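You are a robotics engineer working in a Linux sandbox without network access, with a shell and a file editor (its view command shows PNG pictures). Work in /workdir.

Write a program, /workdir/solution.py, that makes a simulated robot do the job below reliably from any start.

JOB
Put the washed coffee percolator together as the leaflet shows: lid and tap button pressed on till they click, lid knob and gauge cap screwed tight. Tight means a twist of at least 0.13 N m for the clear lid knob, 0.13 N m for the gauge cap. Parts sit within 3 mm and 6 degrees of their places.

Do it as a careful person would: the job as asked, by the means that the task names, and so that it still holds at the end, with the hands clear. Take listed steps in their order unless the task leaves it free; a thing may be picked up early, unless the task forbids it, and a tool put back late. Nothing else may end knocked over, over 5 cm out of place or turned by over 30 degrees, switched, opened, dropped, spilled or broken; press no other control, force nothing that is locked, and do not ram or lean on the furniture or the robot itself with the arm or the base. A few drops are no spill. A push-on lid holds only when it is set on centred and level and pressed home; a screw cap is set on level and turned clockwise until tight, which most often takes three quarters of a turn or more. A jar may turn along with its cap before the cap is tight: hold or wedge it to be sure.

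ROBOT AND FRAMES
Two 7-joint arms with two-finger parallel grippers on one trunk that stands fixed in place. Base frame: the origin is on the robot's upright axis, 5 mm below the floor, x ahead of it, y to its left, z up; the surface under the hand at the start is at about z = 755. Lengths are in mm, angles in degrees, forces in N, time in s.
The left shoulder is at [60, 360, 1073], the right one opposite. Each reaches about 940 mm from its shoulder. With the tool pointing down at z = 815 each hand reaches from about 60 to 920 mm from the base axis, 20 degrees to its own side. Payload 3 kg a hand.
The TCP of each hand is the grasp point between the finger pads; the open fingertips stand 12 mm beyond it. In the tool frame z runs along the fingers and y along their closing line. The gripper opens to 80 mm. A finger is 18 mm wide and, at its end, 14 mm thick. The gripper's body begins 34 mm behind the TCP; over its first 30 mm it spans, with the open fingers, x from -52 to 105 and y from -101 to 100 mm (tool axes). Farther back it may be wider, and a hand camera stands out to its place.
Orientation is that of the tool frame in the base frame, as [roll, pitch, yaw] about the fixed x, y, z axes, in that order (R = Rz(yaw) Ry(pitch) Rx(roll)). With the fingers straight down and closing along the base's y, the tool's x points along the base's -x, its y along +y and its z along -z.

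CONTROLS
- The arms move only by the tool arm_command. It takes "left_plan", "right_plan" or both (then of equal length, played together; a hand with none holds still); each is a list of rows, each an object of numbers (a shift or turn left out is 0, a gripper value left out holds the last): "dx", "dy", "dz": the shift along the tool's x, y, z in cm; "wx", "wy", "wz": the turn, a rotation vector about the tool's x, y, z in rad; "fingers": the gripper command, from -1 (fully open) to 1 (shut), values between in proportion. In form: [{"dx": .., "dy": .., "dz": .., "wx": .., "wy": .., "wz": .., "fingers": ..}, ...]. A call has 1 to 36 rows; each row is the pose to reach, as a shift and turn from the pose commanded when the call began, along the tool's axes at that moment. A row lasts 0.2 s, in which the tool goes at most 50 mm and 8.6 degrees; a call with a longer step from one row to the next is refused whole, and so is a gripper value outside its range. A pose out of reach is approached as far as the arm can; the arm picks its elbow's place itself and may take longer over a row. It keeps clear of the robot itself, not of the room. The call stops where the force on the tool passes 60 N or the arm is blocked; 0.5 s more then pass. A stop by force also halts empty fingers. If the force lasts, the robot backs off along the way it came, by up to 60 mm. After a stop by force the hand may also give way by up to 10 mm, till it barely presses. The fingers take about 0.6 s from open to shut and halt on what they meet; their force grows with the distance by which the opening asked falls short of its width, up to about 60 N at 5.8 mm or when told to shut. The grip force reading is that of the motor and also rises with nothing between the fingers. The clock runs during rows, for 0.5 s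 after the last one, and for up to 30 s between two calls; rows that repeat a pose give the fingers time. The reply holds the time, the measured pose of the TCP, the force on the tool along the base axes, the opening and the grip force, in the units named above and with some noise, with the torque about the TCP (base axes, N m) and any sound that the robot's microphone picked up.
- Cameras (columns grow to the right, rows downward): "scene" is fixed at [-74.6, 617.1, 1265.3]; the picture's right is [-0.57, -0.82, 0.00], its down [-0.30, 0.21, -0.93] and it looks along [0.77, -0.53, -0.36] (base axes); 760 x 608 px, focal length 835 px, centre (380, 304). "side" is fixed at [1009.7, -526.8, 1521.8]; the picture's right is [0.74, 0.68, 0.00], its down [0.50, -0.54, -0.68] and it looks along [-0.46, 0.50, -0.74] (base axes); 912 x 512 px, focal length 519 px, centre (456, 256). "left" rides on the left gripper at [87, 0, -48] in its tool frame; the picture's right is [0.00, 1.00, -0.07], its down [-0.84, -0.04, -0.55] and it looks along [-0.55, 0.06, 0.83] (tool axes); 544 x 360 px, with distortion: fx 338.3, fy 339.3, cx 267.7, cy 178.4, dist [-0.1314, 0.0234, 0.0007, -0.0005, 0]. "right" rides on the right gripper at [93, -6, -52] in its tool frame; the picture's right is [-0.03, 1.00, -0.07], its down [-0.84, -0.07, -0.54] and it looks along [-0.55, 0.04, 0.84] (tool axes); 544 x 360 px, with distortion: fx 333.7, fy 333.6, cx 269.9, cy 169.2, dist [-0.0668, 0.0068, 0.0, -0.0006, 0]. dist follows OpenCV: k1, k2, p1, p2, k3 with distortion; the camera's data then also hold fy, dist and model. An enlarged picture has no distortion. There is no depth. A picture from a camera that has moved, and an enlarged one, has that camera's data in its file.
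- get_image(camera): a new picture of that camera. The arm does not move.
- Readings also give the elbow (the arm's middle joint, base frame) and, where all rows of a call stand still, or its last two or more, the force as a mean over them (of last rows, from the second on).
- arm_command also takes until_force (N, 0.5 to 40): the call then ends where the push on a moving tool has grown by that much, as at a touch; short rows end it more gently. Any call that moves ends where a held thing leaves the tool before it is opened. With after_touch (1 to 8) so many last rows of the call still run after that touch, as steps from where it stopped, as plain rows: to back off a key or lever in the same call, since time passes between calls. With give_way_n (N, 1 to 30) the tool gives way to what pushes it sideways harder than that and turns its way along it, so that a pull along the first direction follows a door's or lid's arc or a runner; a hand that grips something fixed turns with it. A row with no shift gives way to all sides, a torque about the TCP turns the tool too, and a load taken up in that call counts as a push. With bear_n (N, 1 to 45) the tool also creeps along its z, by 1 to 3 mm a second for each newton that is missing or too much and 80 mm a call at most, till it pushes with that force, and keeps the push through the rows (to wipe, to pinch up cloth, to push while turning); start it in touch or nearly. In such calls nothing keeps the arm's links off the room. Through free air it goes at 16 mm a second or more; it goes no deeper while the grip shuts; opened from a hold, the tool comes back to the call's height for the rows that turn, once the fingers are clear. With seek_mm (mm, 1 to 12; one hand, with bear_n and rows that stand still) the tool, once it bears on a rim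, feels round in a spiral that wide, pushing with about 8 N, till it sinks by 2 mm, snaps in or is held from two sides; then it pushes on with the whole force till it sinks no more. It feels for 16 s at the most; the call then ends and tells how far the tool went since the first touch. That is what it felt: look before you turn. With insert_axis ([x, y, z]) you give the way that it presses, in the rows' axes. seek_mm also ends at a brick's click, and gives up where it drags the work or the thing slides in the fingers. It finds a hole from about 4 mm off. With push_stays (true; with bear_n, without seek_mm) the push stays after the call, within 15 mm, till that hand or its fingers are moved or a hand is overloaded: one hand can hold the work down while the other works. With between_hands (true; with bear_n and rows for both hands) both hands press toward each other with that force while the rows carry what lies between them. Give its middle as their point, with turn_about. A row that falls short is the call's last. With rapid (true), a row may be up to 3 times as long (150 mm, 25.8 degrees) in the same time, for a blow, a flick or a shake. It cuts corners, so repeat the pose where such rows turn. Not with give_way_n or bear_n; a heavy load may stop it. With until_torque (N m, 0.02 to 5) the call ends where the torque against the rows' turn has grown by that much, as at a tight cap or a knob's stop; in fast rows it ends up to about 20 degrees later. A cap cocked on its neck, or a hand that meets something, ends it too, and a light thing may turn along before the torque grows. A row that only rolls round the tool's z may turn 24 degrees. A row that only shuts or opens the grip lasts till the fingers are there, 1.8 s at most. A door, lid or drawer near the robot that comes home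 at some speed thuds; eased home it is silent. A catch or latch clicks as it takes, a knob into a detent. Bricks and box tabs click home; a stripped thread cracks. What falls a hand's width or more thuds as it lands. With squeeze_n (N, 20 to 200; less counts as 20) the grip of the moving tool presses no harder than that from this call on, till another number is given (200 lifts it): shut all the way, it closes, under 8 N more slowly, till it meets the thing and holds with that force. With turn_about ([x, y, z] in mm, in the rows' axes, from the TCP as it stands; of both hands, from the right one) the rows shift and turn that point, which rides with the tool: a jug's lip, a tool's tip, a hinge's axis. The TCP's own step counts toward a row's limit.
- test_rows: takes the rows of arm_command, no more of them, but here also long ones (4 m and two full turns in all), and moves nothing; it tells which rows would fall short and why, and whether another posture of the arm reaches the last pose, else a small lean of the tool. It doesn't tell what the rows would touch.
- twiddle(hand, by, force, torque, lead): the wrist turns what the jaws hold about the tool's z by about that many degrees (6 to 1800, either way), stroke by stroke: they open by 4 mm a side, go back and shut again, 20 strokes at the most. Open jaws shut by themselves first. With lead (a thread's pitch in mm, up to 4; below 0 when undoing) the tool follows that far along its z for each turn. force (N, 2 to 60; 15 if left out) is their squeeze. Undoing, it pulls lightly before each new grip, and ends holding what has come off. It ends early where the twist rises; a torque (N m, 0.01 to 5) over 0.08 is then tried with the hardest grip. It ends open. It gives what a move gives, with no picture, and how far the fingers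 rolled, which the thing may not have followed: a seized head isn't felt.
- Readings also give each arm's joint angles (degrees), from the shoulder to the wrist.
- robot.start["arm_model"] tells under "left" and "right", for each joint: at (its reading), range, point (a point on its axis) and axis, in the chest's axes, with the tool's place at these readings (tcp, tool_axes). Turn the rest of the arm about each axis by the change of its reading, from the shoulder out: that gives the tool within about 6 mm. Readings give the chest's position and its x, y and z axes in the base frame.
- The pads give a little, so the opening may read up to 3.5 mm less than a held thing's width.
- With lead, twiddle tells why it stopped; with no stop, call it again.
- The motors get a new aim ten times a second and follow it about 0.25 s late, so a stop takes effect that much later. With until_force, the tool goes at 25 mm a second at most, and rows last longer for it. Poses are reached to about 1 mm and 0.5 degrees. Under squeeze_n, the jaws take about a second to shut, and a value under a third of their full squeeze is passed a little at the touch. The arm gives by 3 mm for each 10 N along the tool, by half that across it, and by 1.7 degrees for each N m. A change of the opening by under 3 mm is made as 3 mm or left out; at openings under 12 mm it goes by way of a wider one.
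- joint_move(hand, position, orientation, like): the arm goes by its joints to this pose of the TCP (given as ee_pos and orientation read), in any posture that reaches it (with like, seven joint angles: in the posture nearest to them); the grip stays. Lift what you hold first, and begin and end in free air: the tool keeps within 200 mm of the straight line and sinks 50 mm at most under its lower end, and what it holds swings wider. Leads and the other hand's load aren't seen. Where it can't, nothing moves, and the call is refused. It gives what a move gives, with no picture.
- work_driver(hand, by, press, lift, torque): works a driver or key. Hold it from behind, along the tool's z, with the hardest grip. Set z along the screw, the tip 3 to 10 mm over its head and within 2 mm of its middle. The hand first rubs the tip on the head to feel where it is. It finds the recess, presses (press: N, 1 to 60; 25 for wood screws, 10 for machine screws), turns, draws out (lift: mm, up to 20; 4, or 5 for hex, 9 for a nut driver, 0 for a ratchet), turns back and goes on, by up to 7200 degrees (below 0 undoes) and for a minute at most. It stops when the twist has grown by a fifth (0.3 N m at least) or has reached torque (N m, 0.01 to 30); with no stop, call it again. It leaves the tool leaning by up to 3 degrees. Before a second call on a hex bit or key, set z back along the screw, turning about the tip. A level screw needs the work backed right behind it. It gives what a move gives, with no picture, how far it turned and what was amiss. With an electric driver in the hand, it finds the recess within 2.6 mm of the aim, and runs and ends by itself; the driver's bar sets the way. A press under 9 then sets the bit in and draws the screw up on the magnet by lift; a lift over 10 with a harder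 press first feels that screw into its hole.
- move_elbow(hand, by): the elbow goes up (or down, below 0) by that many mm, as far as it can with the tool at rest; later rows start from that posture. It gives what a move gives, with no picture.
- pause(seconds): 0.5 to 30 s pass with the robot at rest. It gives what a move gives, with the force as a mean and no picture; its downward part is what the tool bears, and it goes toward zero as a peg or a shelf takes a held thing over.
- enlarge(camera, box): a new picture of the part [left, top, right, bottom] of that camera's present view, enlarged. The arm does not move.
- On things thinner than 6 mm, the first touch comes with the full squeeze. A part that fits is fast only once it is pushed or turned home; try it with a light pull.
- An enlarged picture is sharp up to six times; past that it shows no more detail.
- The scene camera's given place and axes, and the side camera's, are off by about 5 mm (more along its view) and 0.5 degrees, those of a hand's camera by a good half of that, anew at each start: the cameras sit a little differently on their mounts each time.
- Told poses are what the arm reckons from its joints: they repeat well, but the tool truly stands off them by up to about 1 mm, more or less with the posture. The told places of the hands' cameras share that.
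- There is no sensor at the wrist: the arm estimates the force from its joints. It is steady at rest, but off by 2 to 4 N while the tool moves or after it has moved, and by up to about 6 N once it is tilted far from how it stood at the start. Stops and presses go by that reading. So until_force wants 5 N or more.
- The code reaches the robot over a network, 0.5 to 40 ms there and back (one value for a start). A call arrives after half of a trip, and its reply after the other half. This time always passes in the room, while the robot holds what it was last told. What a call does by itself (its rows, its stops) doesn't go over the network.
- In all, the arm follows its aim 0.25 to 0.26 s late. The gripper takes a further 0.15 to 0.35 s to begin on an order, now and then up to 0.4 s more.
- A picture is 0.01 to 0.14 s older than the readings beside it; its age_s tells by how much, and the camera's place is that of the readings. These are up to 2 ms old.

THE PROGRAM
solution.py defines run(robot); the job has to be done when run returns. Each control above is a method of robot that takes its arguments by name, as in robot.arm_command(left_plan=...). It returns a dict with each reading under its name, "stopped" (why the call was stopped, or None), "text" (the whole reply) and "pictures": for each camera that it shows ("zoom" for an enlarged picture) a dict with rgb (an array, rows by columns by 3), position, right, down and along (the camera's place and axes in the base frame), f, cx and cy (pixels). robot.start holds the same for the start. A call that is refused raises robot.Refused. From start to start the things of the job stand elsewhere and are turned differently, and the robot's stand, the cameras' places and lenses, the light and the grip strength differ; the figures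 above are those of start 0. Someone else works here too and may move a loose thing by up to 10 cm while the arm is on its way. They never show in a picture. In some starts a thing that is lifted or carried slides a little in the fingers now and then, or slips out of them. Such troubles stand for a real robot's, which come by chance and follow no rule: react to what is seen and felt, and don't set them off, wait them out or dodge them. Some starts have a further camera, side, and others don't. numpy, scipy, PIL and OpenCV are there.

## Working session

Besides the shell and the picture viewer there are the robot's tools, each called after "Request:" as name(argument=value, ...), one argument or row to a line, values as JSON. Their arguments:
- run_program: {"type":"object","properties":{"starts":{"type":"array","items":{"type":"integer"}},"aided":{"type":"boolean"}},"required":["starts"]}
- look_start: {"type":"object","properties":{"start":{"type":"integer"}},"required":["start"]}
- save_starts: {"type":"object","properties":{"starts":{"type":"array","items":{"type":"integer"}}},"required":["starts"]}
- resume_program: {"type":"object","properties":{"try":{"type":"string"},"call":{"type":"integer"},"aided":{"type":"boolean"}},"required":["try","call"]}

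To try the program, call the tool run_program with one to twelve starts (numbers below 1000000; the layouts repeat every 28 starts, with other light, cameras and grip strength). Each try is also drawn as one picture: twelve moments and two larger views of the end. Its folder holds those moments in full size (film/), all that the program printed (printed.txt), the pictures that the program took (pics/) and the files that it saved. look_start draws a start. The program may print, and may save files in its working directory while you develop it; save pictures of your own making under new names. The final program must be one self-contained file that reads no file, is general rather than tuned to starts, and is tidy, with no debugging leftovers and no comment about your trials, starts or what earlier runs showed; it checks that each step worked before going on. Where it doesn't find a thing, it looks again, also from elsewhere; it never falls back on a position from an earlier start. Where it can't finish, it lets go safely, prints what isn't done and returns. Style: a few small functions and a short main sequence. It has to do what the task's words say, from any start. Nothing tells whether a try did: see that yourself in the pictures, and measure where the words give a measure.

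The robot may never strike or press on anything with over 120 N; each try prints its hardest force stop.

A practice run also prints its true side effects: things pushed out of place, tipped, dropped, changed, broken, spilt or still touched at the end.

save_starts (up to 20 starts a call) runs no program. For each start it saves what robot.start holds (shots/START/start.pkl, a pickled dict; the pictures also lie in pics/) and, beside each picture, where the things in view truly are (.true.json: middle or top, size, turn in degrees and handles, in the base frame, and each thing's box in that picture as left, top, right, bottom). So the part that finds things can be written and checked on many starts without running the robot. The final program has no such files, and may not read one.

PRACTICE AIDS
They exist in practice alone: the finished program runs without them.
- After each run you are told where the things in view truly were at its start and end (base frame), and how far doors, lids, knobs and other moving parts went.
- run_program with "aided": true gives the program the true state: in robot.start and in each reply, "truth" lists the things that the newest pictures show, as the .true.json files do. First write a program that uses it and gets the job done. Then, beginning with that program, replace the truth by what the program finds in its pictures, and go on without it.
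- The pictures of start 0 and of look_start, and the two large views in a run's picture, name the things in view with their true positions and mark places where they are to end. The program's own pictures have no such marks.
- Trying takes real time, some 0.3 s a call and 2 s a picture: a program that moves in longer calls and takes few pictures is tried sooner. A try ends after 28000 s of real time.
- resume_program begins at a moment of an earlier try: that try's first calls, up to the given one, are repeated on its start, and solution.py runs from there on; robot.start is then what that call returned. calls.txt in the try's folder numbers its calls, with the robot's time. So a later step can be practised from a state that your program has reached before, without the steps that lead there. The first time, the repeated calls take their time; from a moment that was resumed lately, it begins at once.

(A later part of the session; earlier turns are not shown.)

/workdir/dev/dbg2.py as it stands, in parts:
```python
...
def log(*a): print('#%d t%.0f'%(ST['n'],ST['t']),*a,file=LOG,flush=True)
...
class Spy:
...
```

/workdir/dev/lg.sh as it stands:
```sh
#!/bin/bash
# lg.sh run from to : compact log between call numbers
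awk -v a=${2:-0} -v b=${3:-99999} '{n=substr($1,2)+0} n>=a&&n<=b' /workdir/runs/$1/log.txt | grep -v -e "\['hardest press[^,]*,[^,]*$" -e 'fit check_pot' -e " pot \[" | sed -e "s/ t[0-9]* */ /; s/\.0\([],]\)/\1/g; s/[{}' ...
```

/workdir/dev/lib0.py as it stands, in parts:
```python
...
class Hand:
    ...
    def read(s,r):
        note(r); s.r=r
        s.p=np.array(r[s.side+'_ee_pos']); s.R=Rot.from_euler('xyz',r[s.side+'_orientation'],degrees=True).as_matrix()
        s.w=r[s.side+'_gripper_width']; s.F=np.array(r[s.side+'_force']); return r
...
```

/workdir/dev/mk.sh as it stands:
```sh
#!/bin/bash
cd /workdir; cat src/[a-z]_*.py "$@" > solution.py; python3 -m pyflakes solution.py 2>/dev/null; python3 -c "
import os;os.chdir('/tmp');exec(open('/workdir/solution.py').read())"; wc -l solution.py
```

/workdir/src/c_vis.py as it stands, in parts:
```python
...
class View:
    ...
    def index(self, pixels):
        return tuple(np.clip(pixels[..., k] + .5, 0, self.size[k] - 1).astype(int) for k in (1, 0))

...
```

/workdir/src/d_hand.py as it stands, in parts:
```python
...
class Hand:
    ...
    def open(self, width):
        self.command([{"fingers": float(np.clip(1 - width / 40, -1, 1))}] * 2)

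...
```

```bash
cd /workdir; W=175 N=400 dev/lg.sh 061_start183 | grep -v "search [^S]\|search S[PO]" | head -48
```

```text
#4 fit find_pot RIM [0.59 0.61] d [-5.09 -0.35 0.49] at [574.9 134.7 959.1] tilt 0.0 
#30 == pump stem 
#58 search STEM 0.00 [349. 318. 832.] tilt 0 true [478 276 772] tilt 93 z[741 804]
#58 search STEM 0.07 [478. 277. 771.] tilt 93 true [478 276 772] tilt 93 z[741 804]
#62 left force: 6 [508.3 119.8 956.3] yaw -75 F [-2.1 0.2 0.5] Tz -0.09 w 23.8 
#66 left squeeze_n: 60 [507.9 118.4 956.4] yaw -75 F [-1.3 -0.8 0.5] Tz -0.07 w 3.2 
#68 left force: 6 [514.3 104. 957.1] yaw -60 F [-0.8 0.1 -6] Tz -0.17 w 3.2 
#74 carried pot 14.5 [0. 0. 0.]
#74 plan_pick right risk 84.66 [542.56 261.26 773.65] [166.63 -37. 0.] up [0. 0. 249.]
#74 remedies [(20.6 move_ p stem) (22.8 move_ spring) (10.3 move_ basket) (23.0 g [94 -16]) (23.0 g [27 -22]) (23.0 g [69 40]) (23.1 g [-25 -43]) (23.6 g [-82 -48]) (32.5 g [9
#74 plan_pick left risk 0.31 [527.31 330.08 799.4] [-105. 8. 0.] up [0. 0. 228.]
#80 fit see_part BASKET [0.74 0.61] d [-0.89 -0.23 0.14] at [526.4 329.9 778.5] tilt 0.4 true [527 331 778] tilt 0 z[757 800]
#80 fit see_part BASKET [0.74 0.6] d [-0.93 -0.29 0.76] at [526.4 329.8 778.4] tilt 0.0 true [527 331 778] tilt 0 z[757 800]
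#82 left force: 6 [526.9 330.1 800.6] yaw -105 F [-1 -1.2 1.1] Tz 0.03 w 31.2 
#86 left squeeze_n: 45 [525.6 329.4 799.6] yaw -105 F [-1 -0.2 1.2] Tz -0.09 w 16.4 
#88 left [527.8 330.6 959.8] yaw -105 F [-0.2 -0.5 -0.1] Tz -0.09 w 0.0 [heard: thud stopped in row 7 (left hand): the held thing left the tool; the commanded pose is now the 
#88 !! TROUBLE stopped in row 7 (left hand): the held thing left the tool; the commanded pose is now the measured one @ [fetch move_aside pick leave move] true [478 276 772] t
#90 == pump stem again
#118 search STEM 0.00 [505. 342. 838.] tilt 0 true [478 276 772] tilt 93 z[741 803]
#118 search STEM 0.13 [479. 276. 774.] tilt 91 true [478 276 772] tilt 93 z[741 803]
#118 plan_pick right risk 85.15 [543.26 259.23 777.98] [-14.23 24. 0.] up [-54. 0. 245.]
#118 remedies [(22.0 move_ p stem) (25.1 move_ spring) (9.9 move_ basket) (24.4 g [94 -16]) (24.4 g [27 -22]) (24.4 g [69 40]) (24.5 g [-25 -43]) (25.0 g [-82 -48]) (33.9 g [9
#118 plan_pick left risk 1.40 [514.06 330.13 799.45] [-60. 0. 0.] up [0. 0. 228.]
#124 fit see_part BASKET [0.77 0.65] d [-0.22 0.05 0.17] at [513.8 330.2 778.6] tilt 0.3 true [513 331 778] tilt 0 z[757 800]
#124 fit see_part BASKET [0.77 0.65] d [-0.2 -0.02 0.85] at [513.9 330.1 778.5] tilt 0.0 true [513 331 778] tilt 0 z[757 800]
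#126 left force: 6 [514.4 329.8 799.5] yaw -60 F [-0.9 -0.2 1.2] Tz 0.1 w 31.0 
#130 left squeeze_n: 45 [514.4 329.5 800.2] yaw -60 F [-2.1 -0.5 1.7] Tz 0.05 w 15.6 
#132 plan_setting_down left risk 0.65 [515.2 364.62 799.05] [-24. -0.1 0.1] up [0. 0. 229.]
#135 left force: 6 [515.9 364.5 800.2] yaw -24 F [0.6 -1 1.4] Tz 0.21 w 15.6 ["STOP force]
#137 plan_pick right risk 65.83 [543.26 259.23 778.45] [165.77 -37. 0.] up [-54. 0. 244.]
#137 remedies [(7.5 move_ p stem) (10.5 move_ spring) (9.8 move_ basket) (9.9 g [94 -16]) (9.9 g [27 -22]) (9.9 g [69 40]) (10.0 g [-25 -43]) (10.5 g [-82 -48]) (19.4 g [94 -1
#137 plan_pick right risk 6.02 [439.53 285.53 777.36] [165.77 0. 0.] up [-54. 0. 245.]
#144 fit see_part STEM [0.64 0.56] d [-1.44 0.14 -1.65] at [477.3 275.7 771.9] tilt 93.4 true [478 276 772] tilt 93 z[741 803]
#144 fit see_part STEM [0.64 0.53] d [-1.63 0.12 -0.03] at [477.1 275.7 774.5] tilt 91.0 true [478 276 772] tilt 93 z[741 803]
#146 right force: 6 [437.5 286.4 778.4] yaw 165 F [1.2 -0.8 1.3] Tz 0.07 w 16.0 ["STOP force]
#147 right force: 6 [437.5 286.4 778.4] yaw 165 F [0.8 -0.8 1.1] Tz 0.06 w 16.0 
#151 right squeeze_n: 60 [438. 286.9 779.2] yaw 165 F [0.3 -1 4.7] Tz 0.1 w 8.2 
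#154 tray_change 0.0068
#155 plan_setting_down right risk 1.30 [533.18 -125.33 779.7] [150. -0.2 0.] up [0. 0. 243.]
#158 right force: 6 [533.6 -124.8 778.6] yaw 150 F [0 -0.6 0.7] Tz 0.01 w 8.0 ["STOP force]
#160 plan_pick right risk 3.04 [626.24 -178.43 779.82] [-29.79 -37. 0.] up [0. 0. 243.]
#166 fit see_part STEM [0.41 0.51] d [3.39 -0.27 -5.7] at [571.9 -145.6 769.] tilt 91.8 true [570 -147 769] tilt 95 z[734 803]
#166 fit see_part STEM [0.43 0.37] d [5.45 -0.09 -0.03] at [574. -145.5 774.7] tilt 91.1 true [570 -147 769] tilt 95 z[734 803]
#168 right force: 6 [631.9 -177.4 780.4] yaw -30 F [1 0.2 0.2] Tz 0.3 w 20.0 
#170 right squeeze_n: 60 [632.2 -178.1 781.6] yaw -30 F [0.3 -0.2 5.4] Tz 0.18 w 0.0 
#170 !! TROUBLE the fingers missed the pump stem @ [fetch pick take_hold confirm] true [575 -137 768] tilt 95 z[737 800]
#174 == pump stem again
#202 search STEM 0.00 [499. -181. 837.] tilt 0 true [580 -131 769] tilt 95 z[736 801]
```

```bash
cd /workdir; W=165 N=700 dev/lg.sh 061_start183 202 | grep -v "search [^S]\|search S[PO]\|fit shows_at\|fit see_site\|fit see_load\|torque" | awk '/== basket spring/{s=1} /== lid $/{s=0} !s' | head -75; cat runs/061_start183/printed.txt | cut -c1-150
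```

```text
#202 search STEM 0.00 [499. -181. 837.] tilt 0 true [580 -131 769] tilt 95 z[736 801]
#202 search STEM 0.07 [578. -131. 770.] tilt 95 true [580 -131 769] tilt 95 z[736 801]
#202 plan_pick right risk 3.59 [630.24 -171.83 773.72] [-37.88 -37. 0.] up [0. 0. 249.]
#208 fit see_part STEM [0.43 0.5] d [3.65 1.53 -0.73] at [581.6 -129.6 769.] tilt 96.6 true [580 -131 769] tilt 95 z[736 801]
#208 fit see_part STEM [0.42 0.49] d [3.7 1.5 -0.06] at [581.6 -129.7 769.4] tilt 96.4 true [580 -131 769] tilt 95 z[736 801]
#210 right force: 6 [634.4 -169. 772.4] yaw -37 F [-0.6 -2.1 2] Tz 0.14 w 16.0 
#213 right squeeze_n: 60 [634.4 -169.6 771.4] yaw -37 F [0.5 0.4 0] Tz 0.09 w 8.0 
#215 plan_insertion right risk 2.39 [562.99 137.14 975.23] [-8.76 58.29 -0.25] up [0. 0. 157.]
#221 load [109.75 0.4 97.16] swing -52.2 at [579.5 134.4 1058.4] H [0.43 0.61 0.36 0.41 0.25 0.42]
#227 right force: 6 [562.9 138.8 974.8] yaw -8 F [1.4 -1.5 0.1] Tz 0.1 w 8.4 
#232 done true [571 136 877] tilt 0 z[796 958]
#411 == lid 
#414 plan_pick right risk 0.87 [671.28 -81.28 782.71] [15. 8. 0.] up [0. 0. 240.]
#420 fit see_part LID [0.58 0.69] d [-1.35 -0.98 0.65] at [669.9 -82.3 773.5] tilt 0.4 true [670 -81 773] tilt 0 z[756 789]
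#420 fit see_part LID [0.61 0.66] d [-1.3 -0.95 0.28] at [670. -82.2 773.6] tilt 0.0 true [670 -81 773] tilt 0 z[756 789]
#422 right force: 6 [670. -82.3 783.2] yaw 15 F [0.9 -0.8 0.3] Tz 0.17 w 55.4 
#423 right squeeze_n: 45 [670. -82.3 783.3] yaw 15 F [0.7 -0.9 0.1] Tz 0.16 w 40.0 
#425 plan_insertion right risk 0.70 [572.73 135.32 978.17] [96. 8.4 0.5] up [0. 0. 45.]
#431 load [3.94 -0.62 26.41] swing -8.4 at [573.1 135.2 992.7] H [0.47 0.44 0.47 0.43 0.47 0.19]
#436 right force: 6 [571.6 135.3 981.3] yaw 96 F [0.7 -0.3 0.3] Tz 0.11 w 40.0 ["STOP force]
#449 fit see_part LID [0.67 0.68] d [-1.12 0.21 -0.14] at [571.3 134.7 971.1] tilt 0.4 true [571 136 971] tilt 0 z[954 987]
#449 fit see_part LID [0.67 0.67] d [-1.07 0.2 -0.08] at [571.4 134.7 971.1] tilt 0.0 true [571 136 971] tilt 0 z[954 987]
#451 left force: 6 [571.3 134.3 981.1] yaw -69 F [-0.8 1.7 1.5] Tz 0.03 w 55.0 
#452 left squeeze_n: 45 [571.3 134.4 981.4] yaw -69 F [-0.5 0.9 1.7] Tz -0.07 w 39.8 
#453 left bear_n: 45 [572.1 134.3 979.3] yaw -69 F [-11 6.9 44.4] Tz 0.08 w 39.8 [heard: snap]
#463 done true [572 136 970] tilt 0 z[953 986]
#463 == lid knob 
#466 plan_pick right risk 1.02 [559.22 -59.07 771.59] [90. 0. 0.] up [0. 0. 277.]
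#472 fit see_part KNOB [0.56 0.56] d [-0.76 -0.19 -0.03] at [558.5 -59.3 771.2] tilt 0.2 true [558 -59 771] tilt 0 z[756 785]
#472 fit see_part KNOB [0.56 0.56] d [-0.76 -0.21 -0.06] at [558.5 -59.3 771.3] tilt 0.0 true [558 -59 771] tilt 0 z[756 785]
#474 right force: 6 [558.1 -58.8 771.3] yaw 90 F [0.8 -0.2 0] Tz 0.04 w 51.2 
#478 right squeeze_n: 45 [557.7 -59. 771.3] yaw 90 F [1.5 -0.4 -0.1] Tz -0.01 w 35.6 
#480 plan_insertion right risk 0.95 [572.52 135.34 997.84] [81. 0.1 -0.3] up [0. 0. 51.]
#486 load [0.39 -0.01 15.12] swing -0.1 at [572.9 134.9 1016.2] H [0.41 0.41 0.41 0.35 0.39 0.27]
#489 right force: 6 [572.1 135. 1000.1] yaw 81 F [0.6 -0.8 0.8] Tz -0.02 w 35.6 ["STOP force]
#496 right squeeze_n: 40 [398.7 -98.4 1176.4] yaw 55 F [0.7 -0.3 0.5] Tz 0.08 w 0.0 
#499 right force: 6 [549.7 77.4 979.2] yaw 75 F [0.6 -1.4 1.2] Tz 0.32 w 0.0 
#503 right force: 6 [551.1 77.3 977.7] yaw 75 F [0.5 -1.1 0.8] Tz 0.35 w 0.0 ["STOP force]
#504 right bear_n: 30 push_stays: True [551.4 78.6 977.1] yaw 76 F [-1.5 -1 29.7] Tz 0.27 w 0.0 
#510 fit see_part KNOB [0.5 0.49] d [-0. -0.45 -1.65] at [566.9 136. 998.9] tilt 1.4 true [567 137 1000] tilt 0 z[985 1014]
#510 fit see_part KNOB [0.49 0.49] d [-0.45 0.24 -0.43] at [566.4 136.7 1000.1] tilt 0.0 true [567 137 1000] tilt 0 z[985 1014]
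#512 left force: 6 [566.1 135.7 1000.7] yaw -60 F [-0.9 0.6 -0.4] Tz 0.05 w 51.8 
#515 left squeeze_n: 45 [566.7 136.8 1000.6] yaw -60 F [1.5 1.7 -0.1] Tz -0.12 w 35.8 
#519 left squeeze_n: 45 [567.1 136.9 1000.5] yaw -60 F [-1.5 -1.3 1.3] Tz -0.01 w 35.8 
#523 left squeeze_n: 45 [567. 137.1 999.5] yaw -60 F [2.8 0 -0.2] Tz -0.11 w 35.6 
#527 left squeeze_n: 45 [567. 136.6 998.5] yaw -60 F [-1.1 1.4 1.6] Tz -0.03 w 35.6 
#531 left squeeze_n: 45 [567.7 137.4 998.3] yaw -60 F [1 2.4 2.4] Tz -0.08 w 35.6 
#535 left squeeze_n: 45 [568.1 137.7 998.9] yaw -60 F [2.8 3.9 5] Tz -0.1 w 35.6 
#539 left squeeze_n: 45 [567.7 137.2 998.1] yaw -60 F [2.7 2 3.5] Tz -0.14 w 35.2 
#543 left squeeze_n: 45 [564.9 137.1 996.7] yaw -60 F [-1.2 0.9 -0.3] Tz 0.11 w 0.0 
#543 !! TROUBLE the fingers lost their hold @ [fasten screw need] true [553 162 995] tilt 0 z[980 1009]
#547 right [551.4 76.6 1115.] yaw 75 F [0.8 -1.4 0.5] Tz 0.31 w 0.0 [heard: pop]
#548 == lid knob again
#554 fit find_pot COVER [0.53 0.24] d [0.82 -2.9 0.] at [530.8 57.1 970.3] tilt 0.0 
#562 fit find_pot COVER [0.53 0.25] d [0.54 -2.47 0.] at [530.5 57.5 970.3] tilt 0.0 
#562 !! TROUBLE the pot does not show well @ [g check_pot] true [527 64 1001] tilt 9 z[982 1019]
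#564 == lid knob again
#570 fit find_pot COVER [0.53 0.24] d [0.52 -2.71 0.] at [530.5 57.3 970.3] tilt 0.0 
#578 fit find_pot COVER [0.53 0.23] d [0.55 2.01 0.] at [530.6 57. 970.3] tilt 0.0 
#578 !! TROUBLE the pot does not show well @ [g check_pot] true [527 64 1001] tilt 9 z[982 1019]
#580 == lid knob again
#586 fit find_pot COVER [0.52 0.24] d [0.33 -2.8 0.] at [530.3 57.2 970.3] tilt 0.0 
#594 fit find_pot COVER [0.53 0.24] d [0.64 -3.11 0.] at [530.6 56.9 970.3] tilt 0.0 
#594 !! TROUBLE the pot does not show well @ [g check_pot] true [527 64 1001] tilt 9 z[982 1019]
#596 == lid knob again
#602 fit find_pot COVER [0.52 0.26] d [0.74 -2.97 0.] at [530.7 57. 970.3] tilt 0.0 
#610 fit find_pot COVER [0.53 0.24] d [0.53 -2.85 0.] at [530.5 57.2 970.3] tilt 0.0 
#610 !! TROUBLE the pot does not show well @ [g check_pot] true [527 64 1001] tilt 9 z[982 1019]
Trouble: stopped in row 7 (left hand): the held thing left the tool; the commanded pose is now the measured one
Trouble: the fingers missed the pump stem
Trouble: stopped in row 2 (left hand): the force on the tool passed its limit at 87 N (the readings are from after the stop); the commanded pose is no
Trouble: the fingers lost their hold
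Trouble: the pot does not show well
Trouble: the pot does not show well
Trouble: the pot does not show well
Trouble: the pot does not show well
too many attempts
t 1054.3 calls 612 cpu 590
```

```bash
cd /workdir; grep -B9 "passed its limit" runs/061_start183/log.txt | head -11 | cut -c1-200; echo ...; awk '{n=substr($1,2)+0} n>=532&&n<=548' runs/061_start183/log.txt | cut -c1-170; awk -F'[][,]' '$2>=503&&$2<=548' runs/061_start183/joints.txt | grep right | cut -c1-170; ls runs/061_start183/film
```

```text
#269 t511  fit check_pot RIM [0.76 0.77] d [0.04 0.09 0.  ] at [572.4 135.  960.8] tilt 0.0 
#269 t511  fit check_pot COVER [0.29 0.29] d [ 2.84 -0.44  0.  ] at [575.2 134.5 970.3] tilt 0.0 
#269 t511  pot [572.44 135.01 751.94] S 1.001 face -174.0 true [572.29 135.66] 751.0 -174.0
#269 t511   plan_pick left risk 2.74 [676.76 370.41 770.33] [-0.  0.  0.] up [-56.   0. 252.]
#275 t522  fit see_part COLLAR [0.74 0.72] d [ 0.13 -0.09  0.98] at [676.9 370.3 762.6] tilt 0.5 true [676.0, 370.0, 762.0] tilt 0 z[757.0, 766.0] yaw -62.0
#275 t522  fit see_part COLLAR [0.74 0.71] d [ 0.27 -0.11  0.96] at [677.  370.3 762.4] tilt 0.0 true [676.0, 370.0, 762.0] tilt 0 z[757.0, 766.0] yaw -62.0
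#277 t526    left {'until_force': 6} [677.1 370.3 771.6] yaw -0 F [-2.5, -0.2, 2.9] Tz 0.05 w 33.2 
#278 t528    left {'squeeze_n': 45} [676.9 370.2 771.5] yaw -0 F [-1.9, 0.2, 2.7] Tz 0.09 w 26.4 
#281 t531  tray_change 0.0001
#282 t532    left {} [675.4 370.5 808.5] yaw 0 F [0.5, -0.2, 1.3] Tz 0.07 w 26.4 ['stopped in row 2 (left hand): the force on the tool passed its limit at 87 N (the readings are from after the stop); 
#282 t532 !! TROUBLE stopped in row 2 (left hand): the force on the tool passed its limit at 87 N (the readings are from after the stop); the commanded pose is now the measured one @ ['fetch', 'pick',
...
#532 t953    left {'until_torque': 0.3} [564.6 138.1 998. ] yaw -150 F [-5.6, 5.0, 3.8] Tz -0.03 w 35.6 
#535 t958    left {'squeeze_n': 45} [568.1 137.7 998.9] yaw -60 F [2.8, 3.9, 5.0] Tz -0.1 w 35.6 
#536 t962    left {'until_torque': 0.3} [565.6 138.6 998.1] yaw -150 F [-3.8, 3.6, 6.3] Tz -0.03 w 35.6 
#539 t968    left {'squeeze_n': 45} [567.7 137.2 998.1] yaw -60 F [2.7, 2.0, 3.5] Tz -0.14 w 35.2 
#540 t971    left {'until_torque': 0.3} [564.3 138.3 996.9] yaw -133 F [-0.7, 1.6, 2.2] Tz 0.06 w 35.2 ['stopped in row 11 (left hand): the torque grew by the amount aske
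#543 t977    left {'squeeze_n': 45} [564.9 137.1 996.7] yaw -60 F [-1.2, 0.9, -0.3] Tz 0.11 w 0.0 
#543 t977 !! TROUBLE the fingers lost their hold @ ['fasten', 'screw', 'need'] true [553.0, 162.0, 995.0] tilt 0 z[980.0, 1009.0] yaw 133.0
#547 t984    right {} [ 551.4   76.6 1115. ] yaw 75 F [0.8, -1.4, 0.5] Tz 0.31 w 0.0 ['heard: pop']
#548 t987 == lid knob again
[503, 'right', [551.1, 77.3, 977.7], [-179.9, 66.0, -105.0], [61.0, 18.7, -25.7, 121.4, 117.4, 44.1, -134.9], [173.9, -226.9, 1349.0], False]
[504, 'right', [551.4, 78.6, 977.1], [-179.5, 67.2, -104.3], [60.5, 19.1, -25.5, 121.4, 118.5, 45.5, -136.1], [175.8, -225.8, 1347.0], False]
[546, 'right', [550.4, 76.9, 976.6], [-179.9, 65.6, -104.9], [60.3, 18.6, -24.9, 121.5, 116.9, 43.6, -134.8], [174.9, -228.0, 1349.1], False]
[547, 'right', [551.4, 76.6, 1115.0], [179.7, 65.9, -105.3], [61.1, 4.7, -23.7, 119.9, 98.4, 35.2, -115.6], [138.1, -288.0, 1382.1], False]
[548, 'right', [392.2, -98.4, 1176.5], [179.7, 15.2, -125.0], [35.8, -33.5, 0.5, 139.6, 6.2, 59.7, -21.2], [-25.9, -421.1, 1382.1], False]
00_0s.png
01_25s.png
02_49s.png
03_109s.png
04_158s.png
05_226s.png
06_313s.png
07_420s.png
08_520s.png
09_709s.png
10_883s.png
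11_1054s.png
```

View /workdir/runs/061_start183/film.png

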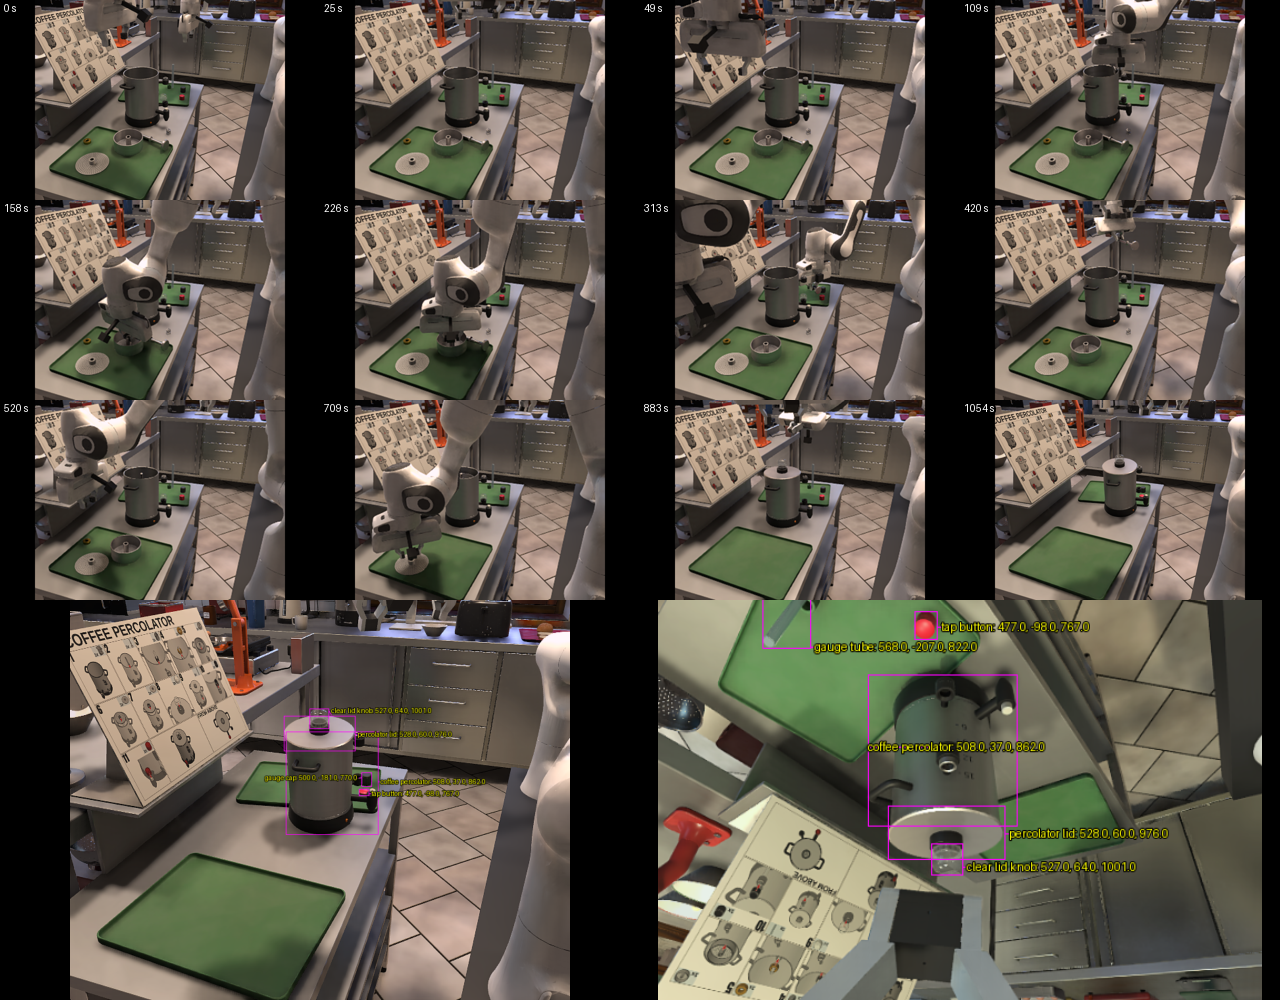

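```bash
cd /workdir; cat > dev/kn.py <<'E'
import glob,re,numpy as np
np.set_printoptions(precision=1,suppress=True,linewidth=200)
num=lambda s:np.array([float(x) for x in re.findall(r'-?\d+\.?\d*',s)])
out=[]
for f in sorted(glob.glob('/workdir/runs/0[4-9]*/log.txt')):
    L=open(f).read().split('\n')
    for i,l in enumerate(L):
        if "'bear_n': 30" in l and 'push_stays' in l:
            try:
                p=[x for x in L[:i] if ' pot [' in x][-1]; q=[x for x in L[i:] if ' pot [' in x or 'TROUBLE' in x][0]
                k=[x for x in L[i:] if 'KNOB' in x and 'fit' in x][0]
                P=num(p.split('pot')[1]); K=num(k.split(' at ')[1]); Q=num(q.split(' pot ')[1]) if ' pot [' in q else P*np.nan
                j=L.index(q); F=[num(x.split(' F ')[1])[:3] for x in L[i+1:j] if ' F ' in x]
                out.append('%s %s F%s knob%s end%s %+.0f maxF %.0f'%(f.split('/')[3].replace('_start',':'),l.split()[2][0],num(l.split(' F ')[1])[:2].round(),(K[:2]-P[:2]).round(),(Q[:2]-P[:2]).round(),(Q[4]-P[4]+180)%360-180,max(np.hypot(*np.array(F).T[:2]))))
            except Exception as e: pass
print(len(out)); s=[re.sub(r'\.? +',' ',o).replace('.]',']').replace('[ ','[').replace('-0','0') for o in out]
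for i in range(0,len(s),2): print(' | '.join(s[i:i+2]))
E
python3 dev/kn.py
```

```text
52
048:17 r F[2 1] knob[0 0] end[0 0] +0 maxF 4 | 048:22 l F[-1 1] knob[0 0] end[-4 2] -6 maxF 7
048:5 r F[3 1] knob[1 -1] end[1 0] -5 maxF 7 | 049:23 r F[0 1] knob[-1 0] end[0 0] +0 maxF 9
049:26 r F[1 -1] knob[1 0] end[0 0] +0 maxF 5 | 049:27 l F[-3 0] knob[-1 0] end[-3 2] -5 maxF 10
049:30 r F[0 0] knob[0 -1] end[0 0] +0 maxF 5 | 049:39 r F[-1 0] knob[-1 1] end[1 0] -1 maxF 7
049:47 l F[3 1] knob[1 0] end[-3 2] -7 maxF 6 | 050:43 r F[1 0] knob[0 0] end[0 -3] -15 maxF 8
050:49 r F[3 -3] knob[0 0] end[0 0] +0 maxF 7 | 050:52 l F[0 2] knob[0 0] end[-2 1] -7 maxF 7
050:65 r F[0 -1] knob[0 0] end[0 0] 0 maxF 5 | 051:41 r F[0 1] knob[0 0] end[2 1] -4 maxF 12
051:6 r F[-3 1] knob[0 0] end[2 -1] -4 maxF 7 | 052:20 l F[-1 2] knob[-1 -1] end[-2 0] -4 maxF 9
052:44 r F[-5 1] knob[0 0] end[1 -1] -2 maxF 5 | 052:48 l F[0 0] knob[-1 0] end[-4 2] -7 maxF 7
053:140 r F[-2 1] knob[1 0] end[1 0] -2 maxF 7 | 053:141 r F[2 0] knob[0 -1] end[0 0] 0 maxF 5
053:144 l F[0 3] knob[0 0] end[0 0] +0 maxF 6 | 053:145 r F[-6 4] knob[-1 0] end[1 1] -1 maxF 8
053:147 r F[3 1] knob[0 -1] end[2 -1] -8 maxF 8 | 053:149 r F[-1 -3] knob[0 -1] end[0 0] 0 maxF 5
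053:150 r F[-2 -2] knob[0 -1] end[0 0] 0 maxF 5 | 053:153 r F[0 0] knob[1 -1] end[0 0] -6 maxF 9
054:146 r F[-2 6] knob[0 0] end[0 0] +0 maxF 7 | 054:155 r F[-3 -5] knob[0 0] end[1 2] -30 maxF 5
054:156 r F[-4 0] knob[0 0] end[3 -1] -11 maxF 11 | 054:157 r F[2 2] knob[0 0] end[0 0] 0 maxF 5
054:159 l F[1 0] knob[0 1] end[-2 1] -4 maxF 7 | 054:161 r F[2 1] knob[0 0] end[1 -1] -4 maxF 7
054:162 l F[-2 -1] knob[0 1] end[-2 1] -5 maxF 4 | 054:163 r F[-1 -1] knob[0 0] end[2 -1] -7 maxF 7
054:164 l F[-3 0] knob[0 1] end[0 0] 0 maxF 5 | 054:170 r F[1 2] knob[1 -1] end[0 0] +0 maxF 7
054:188 l F[-1 2] knob[-1 0] end[0 0] +0 maxF 5 | 055:216 l F[-1 2] knob[-1 1] end[-3 1] -4 maxF 7
058:190 l F[1 -1] knob[-1 0] end[-1 0] -2 maxF 7 | 058:194 r F[0 2] knob[1 -1] end[0 0] +0 maxF 6
058:195 l F[0 1] knob[0 0] end[-3 0] -4 maxF 9 | 058:230 r F[-1 0] knob[1 -1] end[nan nan] +nan maxF 1
058:230 r F[-3 0] knob[1 0] end[nan nan] +nan maxF 1 | 058:230 r F[-2 0] knob[-277 131] end[nan nan] +nan maxF 2
058:241 r F[1 -2] knob[0 0] end[7 -2] -7 maxF 10 | 061:132 l F[0 1] knob[0 0] end[-1 -1] -10 maxF 6
061:183 r F[-2 -1] knob[0 0] end[nan nan] +nan maxF 8 | 061:191 r F[1 0] knob[0 0] end[3 -3] -4 maxF 8
061:211 r F[1 0] knob[0 0] end[2 -2] -6 maxF 8 | 061:230 r F[-2 -1] knob[0 -1] end[1 -1] -1 maxF 10
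061:239 r F[1 0] knob[-1 0] end[0 -1] -5 maxF 8 | 061:241 r F[1 -2] knob[0 -1] end[1 -3] -7 maxF 8
```

```bash
cd /workdir; cat > /tmp/j.py <<'E'
def run(robot):
    robot=Spy(robot); ims=[]
    def show(tag):
        r=robot.enlarge(camera='scene',box=[230,150,590,438]); ims.append(cv2.resize(r['pictures']['zoom']['rgb'],(600,480))); cv2.imwrite('seq.png',np.hstack(ims)[...,::-1])
        r=robot.pause(seconds=.5)
        print(tag,[(TRUTH[n]['centre'],TRUTH[n].get('tilt'),TRUTH[n]['yaw']) for n in('coffee percolator','percolator lid')],r['left_ee_pos'],r['left_force'],r['right_ee_pos'],r['right_force'])
    show('540')
    robot.arm_command(left_plan=[{'fingers':1-46.2/40}]*2); show('open')
    robot.arm_command(left_plan=[{'wz':-.32*k} for k in(1,2,3,4)]); show('back')
E
dev/mk.sh dev/dbg2.py /tmp/j.py; sed -n 538,549p runs/061_start183/calls.txt | tr '\n' ';'; grep " pot \[" runs/061_start183/log.txt | tail -4 | cut -c1-130
```

```text
1545 solution.py
538 965.9 s arm_command;539 967.7 s arm_command;540 971.1 s arm_command;541 972.5 s arm_command;542 974.5 s arm_command;543 976.9 s arm_command;544 978.4 s arm_command;545 981.1 s arm_command;546 982.3 s arm_command;547 984.4 s arm_command;548 987.1 s arm_command;549 987.2 s enlarge;#442 t792  pot [572.43 134.47 751.94] S 1.001 face -174.0 true [572.29 135.66] 751.0 -174.0
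#461 t822  pot [572.5  135.11 751.94] S 1.001 face -174.0 true [572.29 135.66] 751.0 -174.0
#466 t828  pot [572.59 135.31 751.94] S 1.001 face -174.0 true [572.29 135.66] 751.0 -174.0
#495 t876  pot [566.87 136.41 751.94] S 1.001 face -174.0 true [566.29 136.66] 751.0 -174.0
```

Request:
resume_program(
  try="061_start183",
  call=540,
  aided=true,
)

```text
start 183: the program ran to its end; ended at 978 s after 8 calls; force stops 3, the hardest at 87 N; side effects: perk dome is still touched; picture: runs/069_start183/film.png
truly, at the start (base frame, mm): coffee percolator middle [547.0, 140.0, 856.0], turned -96.0 degrees; pump stem middle [478.0, 276.0, 772.0], turned -109.0 degrees; basket spring middle [431.0, 194.0, 761.0], turned -174.0 degrees; brass collar middle [676.0, 369.0, 762.0], turned -61.0 degrees; coffee basket middle [527.0, 331.0, 778.0], turned -45.0 degrees; spreader plate middle [590.0, 452.0, 765.0], turned -20.0 degrees; gauge tube middle [568.0, -207.0, 822.0], turned 132.0 degrees; percolator lid middle [670.0, -82.0, 773.0], turned -99.0 degrees; clear lid knob middle [558.0, -59.0, 771.0], turned -12.0 degrees; gauge cap middle [500.0, -181.0, 770.0], turned 145.0 degrees; tap button middle [477.0, -98.0, 767.0], turned -32.0 degrees; green parts tray middle [621.0, -115.0, 763.0], turned -75.0 degrees; coffee percolator leaflet middle [822.0, 159.0, 1038.0], turned -85.0 degrees; green parts tray middle [540.0, 400.0, 759.0], turned -89.0 degrees
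truly, at the end (base frame, mm): coffee percolator middle [538.0, 153.0, 856.0], turned -73.0 degrees; pump stem middle [563.0, 159.0, 877.0], turned -95.0 degrees; basket spring middle [562.0, 158.0, 876.0], turned 146.0 degrees; brass collar middle [563.0, 159.0, 890.0], turned -103.0 degrees; coffee basket middle [563.0, 159.0, 917.0], turned -25.0 degrees; spreader plate middle [564.0, 159.0, 947.0], turned -40.0 degrees; gauge tube middle [568.0, -207.0, 822.0], turned 132.0 degrees; percolator lid middle [562.0, 160.0, 970.0], turned -7.0 degrees; clear lid knob middle [562.0, 160.0, 995.0], turned 177.0 degrees; gauge cap middle [500.0, -181.0, 770.0], turned 145.0 degrees; tap button middle [477.0, -98.0, 767.0], turned -32.0 degrees; coffee percolator leaflet middle [822.0, 159.0, 1038.0], turned -85.0 degrees; green parts tray middle [621.0, -115.0, 763.0], turned -75.0 degrees; green parts tray middle [541.0, 401.0, 759.0], turned -89.0 degrees
truly, parts that move: mash mill crank turns from 0 (shut) to 360 (open) degrees: -0 at the start, -0 to -0 on the way, -0 at the end
540 [([547.0, 145.0, 857.0], 1, -84.0), ([572.0, 146.0, 970.0], 1, -18.0)] [564.3, 137.3, 997.2] [0.2, 2.2, 1.9] [552.7, 77.4, 976.8] [2.0, -2.9, 31.3]
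open [([547.0, 147.0, 856.0], 0, -84.0), ([572.0, 149.0, 970.0], 0, -18.0)] [563.9, 137.3, 997.0] [-1.0, 0.2, 1.6] [551.9, 78.4, 977.0] [0.3, -1.6, 31.3]
back [([538.0, 153.0, 856.0], 0, -73.0), ([562.0, 160.0, 970.0], 0, -7.0)] [564.7, 137.7, 996.8] [-0.4, 0.9, -1.0] [550.3, 77.1, 947.7] [0.2, -2.3, 0.5]
```

View /workdir/runs/069_start183/seq.png

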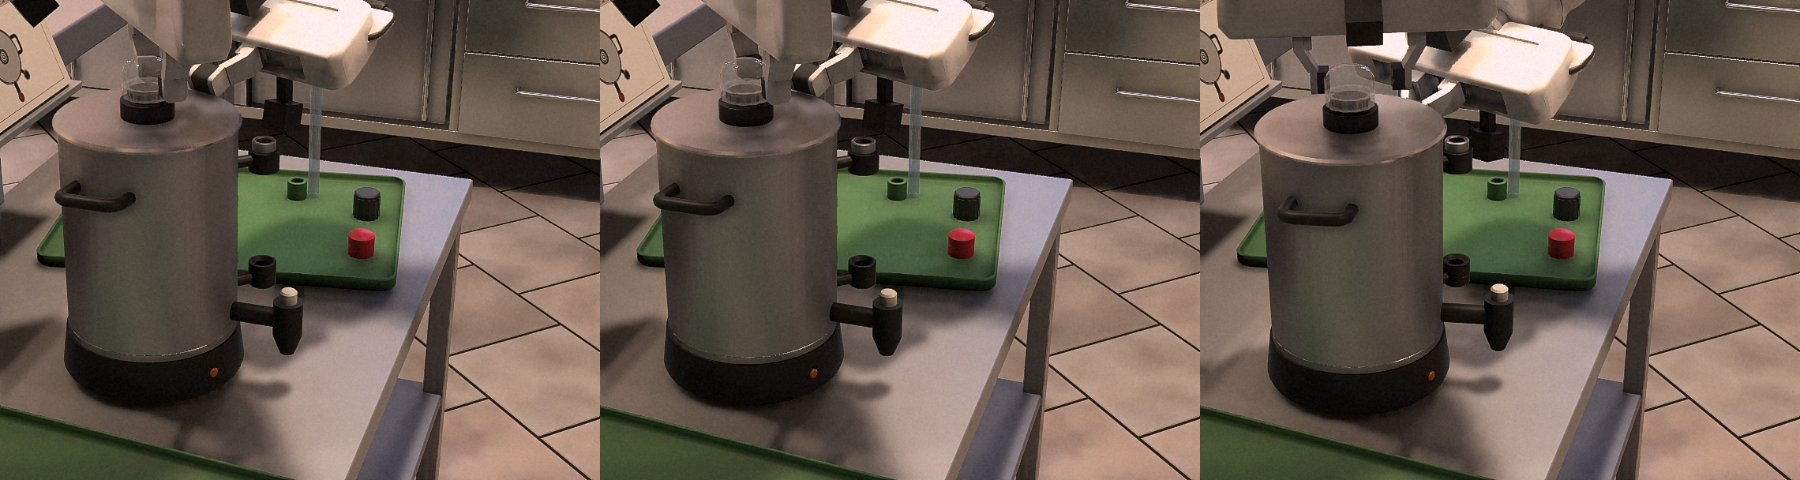

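```bash
cd /workdir; awk -F'[][,]' '$2>=512&&$2<=543' runs/061_start183/joints.txt | cut -d']' -f1 | tr -d "[',"| sed 's/left//' | tr '\n' ';'; echo; awk '{n=substr($1,2)+0} n>=515&&n<=531' runs/061_start183/log.txt | cut -c1-120; for r in 058_start241 061_start191; do echo $r;  sed -n "/bear_n': 30/,/ pot \[/p" runs/$r/log.txt | grep "torque\|squeeze" | sed "s/.*} //; s/ w .*//; s/,//g" | tr '\n' ';'; done
```

```text
512  566.1 135.7 1000.7;513  566.7 136.3 1000.4;514  566.3 136.3 1000.7;515  566.7 136.8 1000.6;516  566.0 136.9 999.6;517  567.0 137.4 1000.2;518  567.4 136.8 1000.6;519  567.1 136.9 1000.5;520  566.3 136.9 999.7;521  567.0 137.1 999.6;522  566.9 136.6 1000.1;523  567.0 137.1 999.5;524  566.7 137.4 998.9;525  567.2 136.9 998.7;526  566.1 136.5 998.0;527  567.0 136.6 998.5;528  565.1 137.7 998.5;529  564.9 138.3 998.5;530  566.8 136.3 998.3;531  567.7 137.4 998.3;532  564.6 138.1 998.0;533  564.6 138.6 998.0;534  567.2 136.4 997.9;535  568.1 137.7 998.9;536  565.6 138.6 998.1;537  565.2 140.1 998.2;538  567.5 136.9 997.0;539  567.7 137.2 998.1;540  564.3 138.3 996.9;541  564.4 137.2 997.2;542  564.8 137.6 996.8;543  564.9 137.1 996.7;
#515 t913    left {'squeeze_n': 45} [ 566.7  136.8 1000.6] yaw -60 F [1.5, 1.7, -0.1] Tz -0.12 w 35.8 
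#516 t918    left {'until_torque': 0.3} [566.  136.9 999.6] yaw -150 F [-2.2, 0.1, 0.9] Tz -0.13 w 35.8 
#519 t922    left {'squeeze_n': 45} [ 567.1  136.9 1000.5] yaw -60 F [-1.5, -1.3, 1.3] Tz -0.01 w 35.8 
#520 t925    left {'until_torque': 0.3} [566.3 136.9 999.7] yaw -150 F [-3.0, -1.2, 0.8] Tz -0.02 w 35.8 
#523 t929    left {'squeeze_n': 45} [567.  137.1 999.5] yaw -60 F [2.8, 0.0, -0.2] Tz -0.11 w 35.6 
#524 t934    left {'until_torque': 0.3} [566.7 137.4 998.9] yaw -150 F [-4.2, -0.6, 1.3] Tz 0.03 w 35.6 
#527 t939    left {'squeeze_n': 45} [567.  136.6 998.5] yaw -60 F [-1.1, 1.4, 1.6] Tz -0.03 w 35.6 
#528 t943    left {'until_torque': 0.3} [565.1 137.7 998.5] yaw -150 F [-4.9, 4.5, 2.2] Tz 0.05 w 35.6 
#531 t949    left {'squeeze_n': 45} [567.7 137.4 998.3] yaw -60 F [1.0, 2.4, 2.4] Tz -0.08 w 35.6 
058_start241
[492.5  -5.4 994.5] yaw -60 F [-1.2 3.1 1.3] Tz 0.01;[493.   -5.3 993.7] yaw -150 F [3.4 0.1 0.2] Tz 0.04;[492.9  -5.8 993.7] yaw -60 F [2.4 1.9 -1.2] Tz 0.02;[492.6  -5.7 993.2] yaw -150 F [0.8 -0.5 -0.2] Tz 0.12;[493.   -5.7 993.1] yaw -60 F [3.0 0.5 -0.4] Tz 0.0;[492.4  -5.7 992.3] yaw -150 F [2.5 1.8 -0.9] Tz -0.03;[493.   -5.8 992. ] yaw -60 F [3.6 0.1 -1.3] Tz 0.04;[492.4  -5.6 991.2] yaw -150 F [0.6 -0.8 -1.6] Tz 0.05;[493.8  -5.5 992.3] yaw -60 F [4.0 2.1 0.7] Tz 0.05;[490.4  -5.5 991.7] yaw -151 F [-4.8 3.2 2.7] Tz 0.11;[493.7  -5.2 991.4] yaw -59 F [3.1 3.3 -0.6] Tz 0.04;[490.7  -5.5 990.9] yaw -150 F [-3.6 5.3 1.9] Tz 0.11;[493.4  -5.  990.5] yaw -60 F [3.7 2.7 -1.1] Tz 0.05;[490.   -6.6 990.5] yaw -150 F [-8.0 2.7 1.8] Tz -0.01;[493.4  -5.  990.4] yaw -60 F [3.4 2.3 -0.2] Tz 0.1;[489.5  -6.1 990.1] yaw -151 F [-6.2 3.8 3.1] Tz 0.12;[493.5  -5.4 989.2] yaw -60 F [3.0 2.5 -0.7] Tz 0.01;[489.4  -6.3 988.9] yaw -150 F [-7.4 2.9 0.4] Tz 0.18;[493.2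  -5.1 989.4] yaw -59 F [3.1 2.3 0.4] Tz 0.16;[494.5  -6.8 989. ] yaw -120 F [7.9 -3.7 -1.1] Tz 0.15;[494.4  -4.4 989.1] yaw -60 F [4.9 5.6 -0.4] Tz 0.15;061_start191
[587.2 213.5 999.2] yaw -60 F [2.6 0.1 1.9] Tz -0.04;[586.7 213.3 998.7] yaw -150 F [-1.6 2.4 1.3] Tz 0.2;[587.2 213.7 999.4] yaw -60 F [3.1 0.3 2.2] Tz 0.05;[586.6 213.8 998.7] yaw -150 F [3.1 1.7 2.8] Tz -0.02;[587.  213.7 998.1] yaw -60 F [3.4 2.3 1.6] Tz -0.07;[586.5 214.  997.7] yaw -150 F [-2.8 2.6 0.8] Tz 0.11;[587.2 213.4 998.1] yaw -60 F [2.3 2.9 2.0] Tz -0.2;[586.7 213.  997.8] yaw -102 F [-0.7 1.4 0.4] Tz 0.14;[586.5 213.7 998.1] yaw -60 F [2.4 1.8 2.1] Tz -0.01;[586.5 213.7 997.4] yaw -150 F [-2.5 2.9 3.5] Tz 0.01;[586.7 213.7 997.1] yaw -60 F [1.5 1.3 0.6] Tz 0.05;[586.  213.2 996.4] yaw -150 F [-1.0 2.1 0.5] Tz -0.05;[586.8 213.5 996. ] yaw -60 F [0.9 0.5 0.0] Tz -0.06;[585.9 213.7 995.2] yaw -150 F [-2.4 0.6 2.3] Tz 0.15;[586.8 213.2 996. ] yaw -60 F [1.3 0.8 -0.1] Tz 0.05;[585.4 213.5 995.4] yaw -150 F [-4.7 0.5 3.3] Tz 0.06;[586.8 213.5 994.7] yaw -60 F [2.8 0.3 1.2] Tz 0.14;[585.8 213.3 994.2] yaw -150 F [-0.6 3.6 0.5] Tz -0.12;[586.6 213.5 994.8] yaw -60 F [-2.5 2.6 1.1] Tz 0.07;[588.  213.1 994.4] yaw -98 F [3.3 1.1 1.4] Tz -0.04;[587.7 213.6 994.9] yaw -60 F [1.8 2.8 3.1] Tz -0.03;
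```

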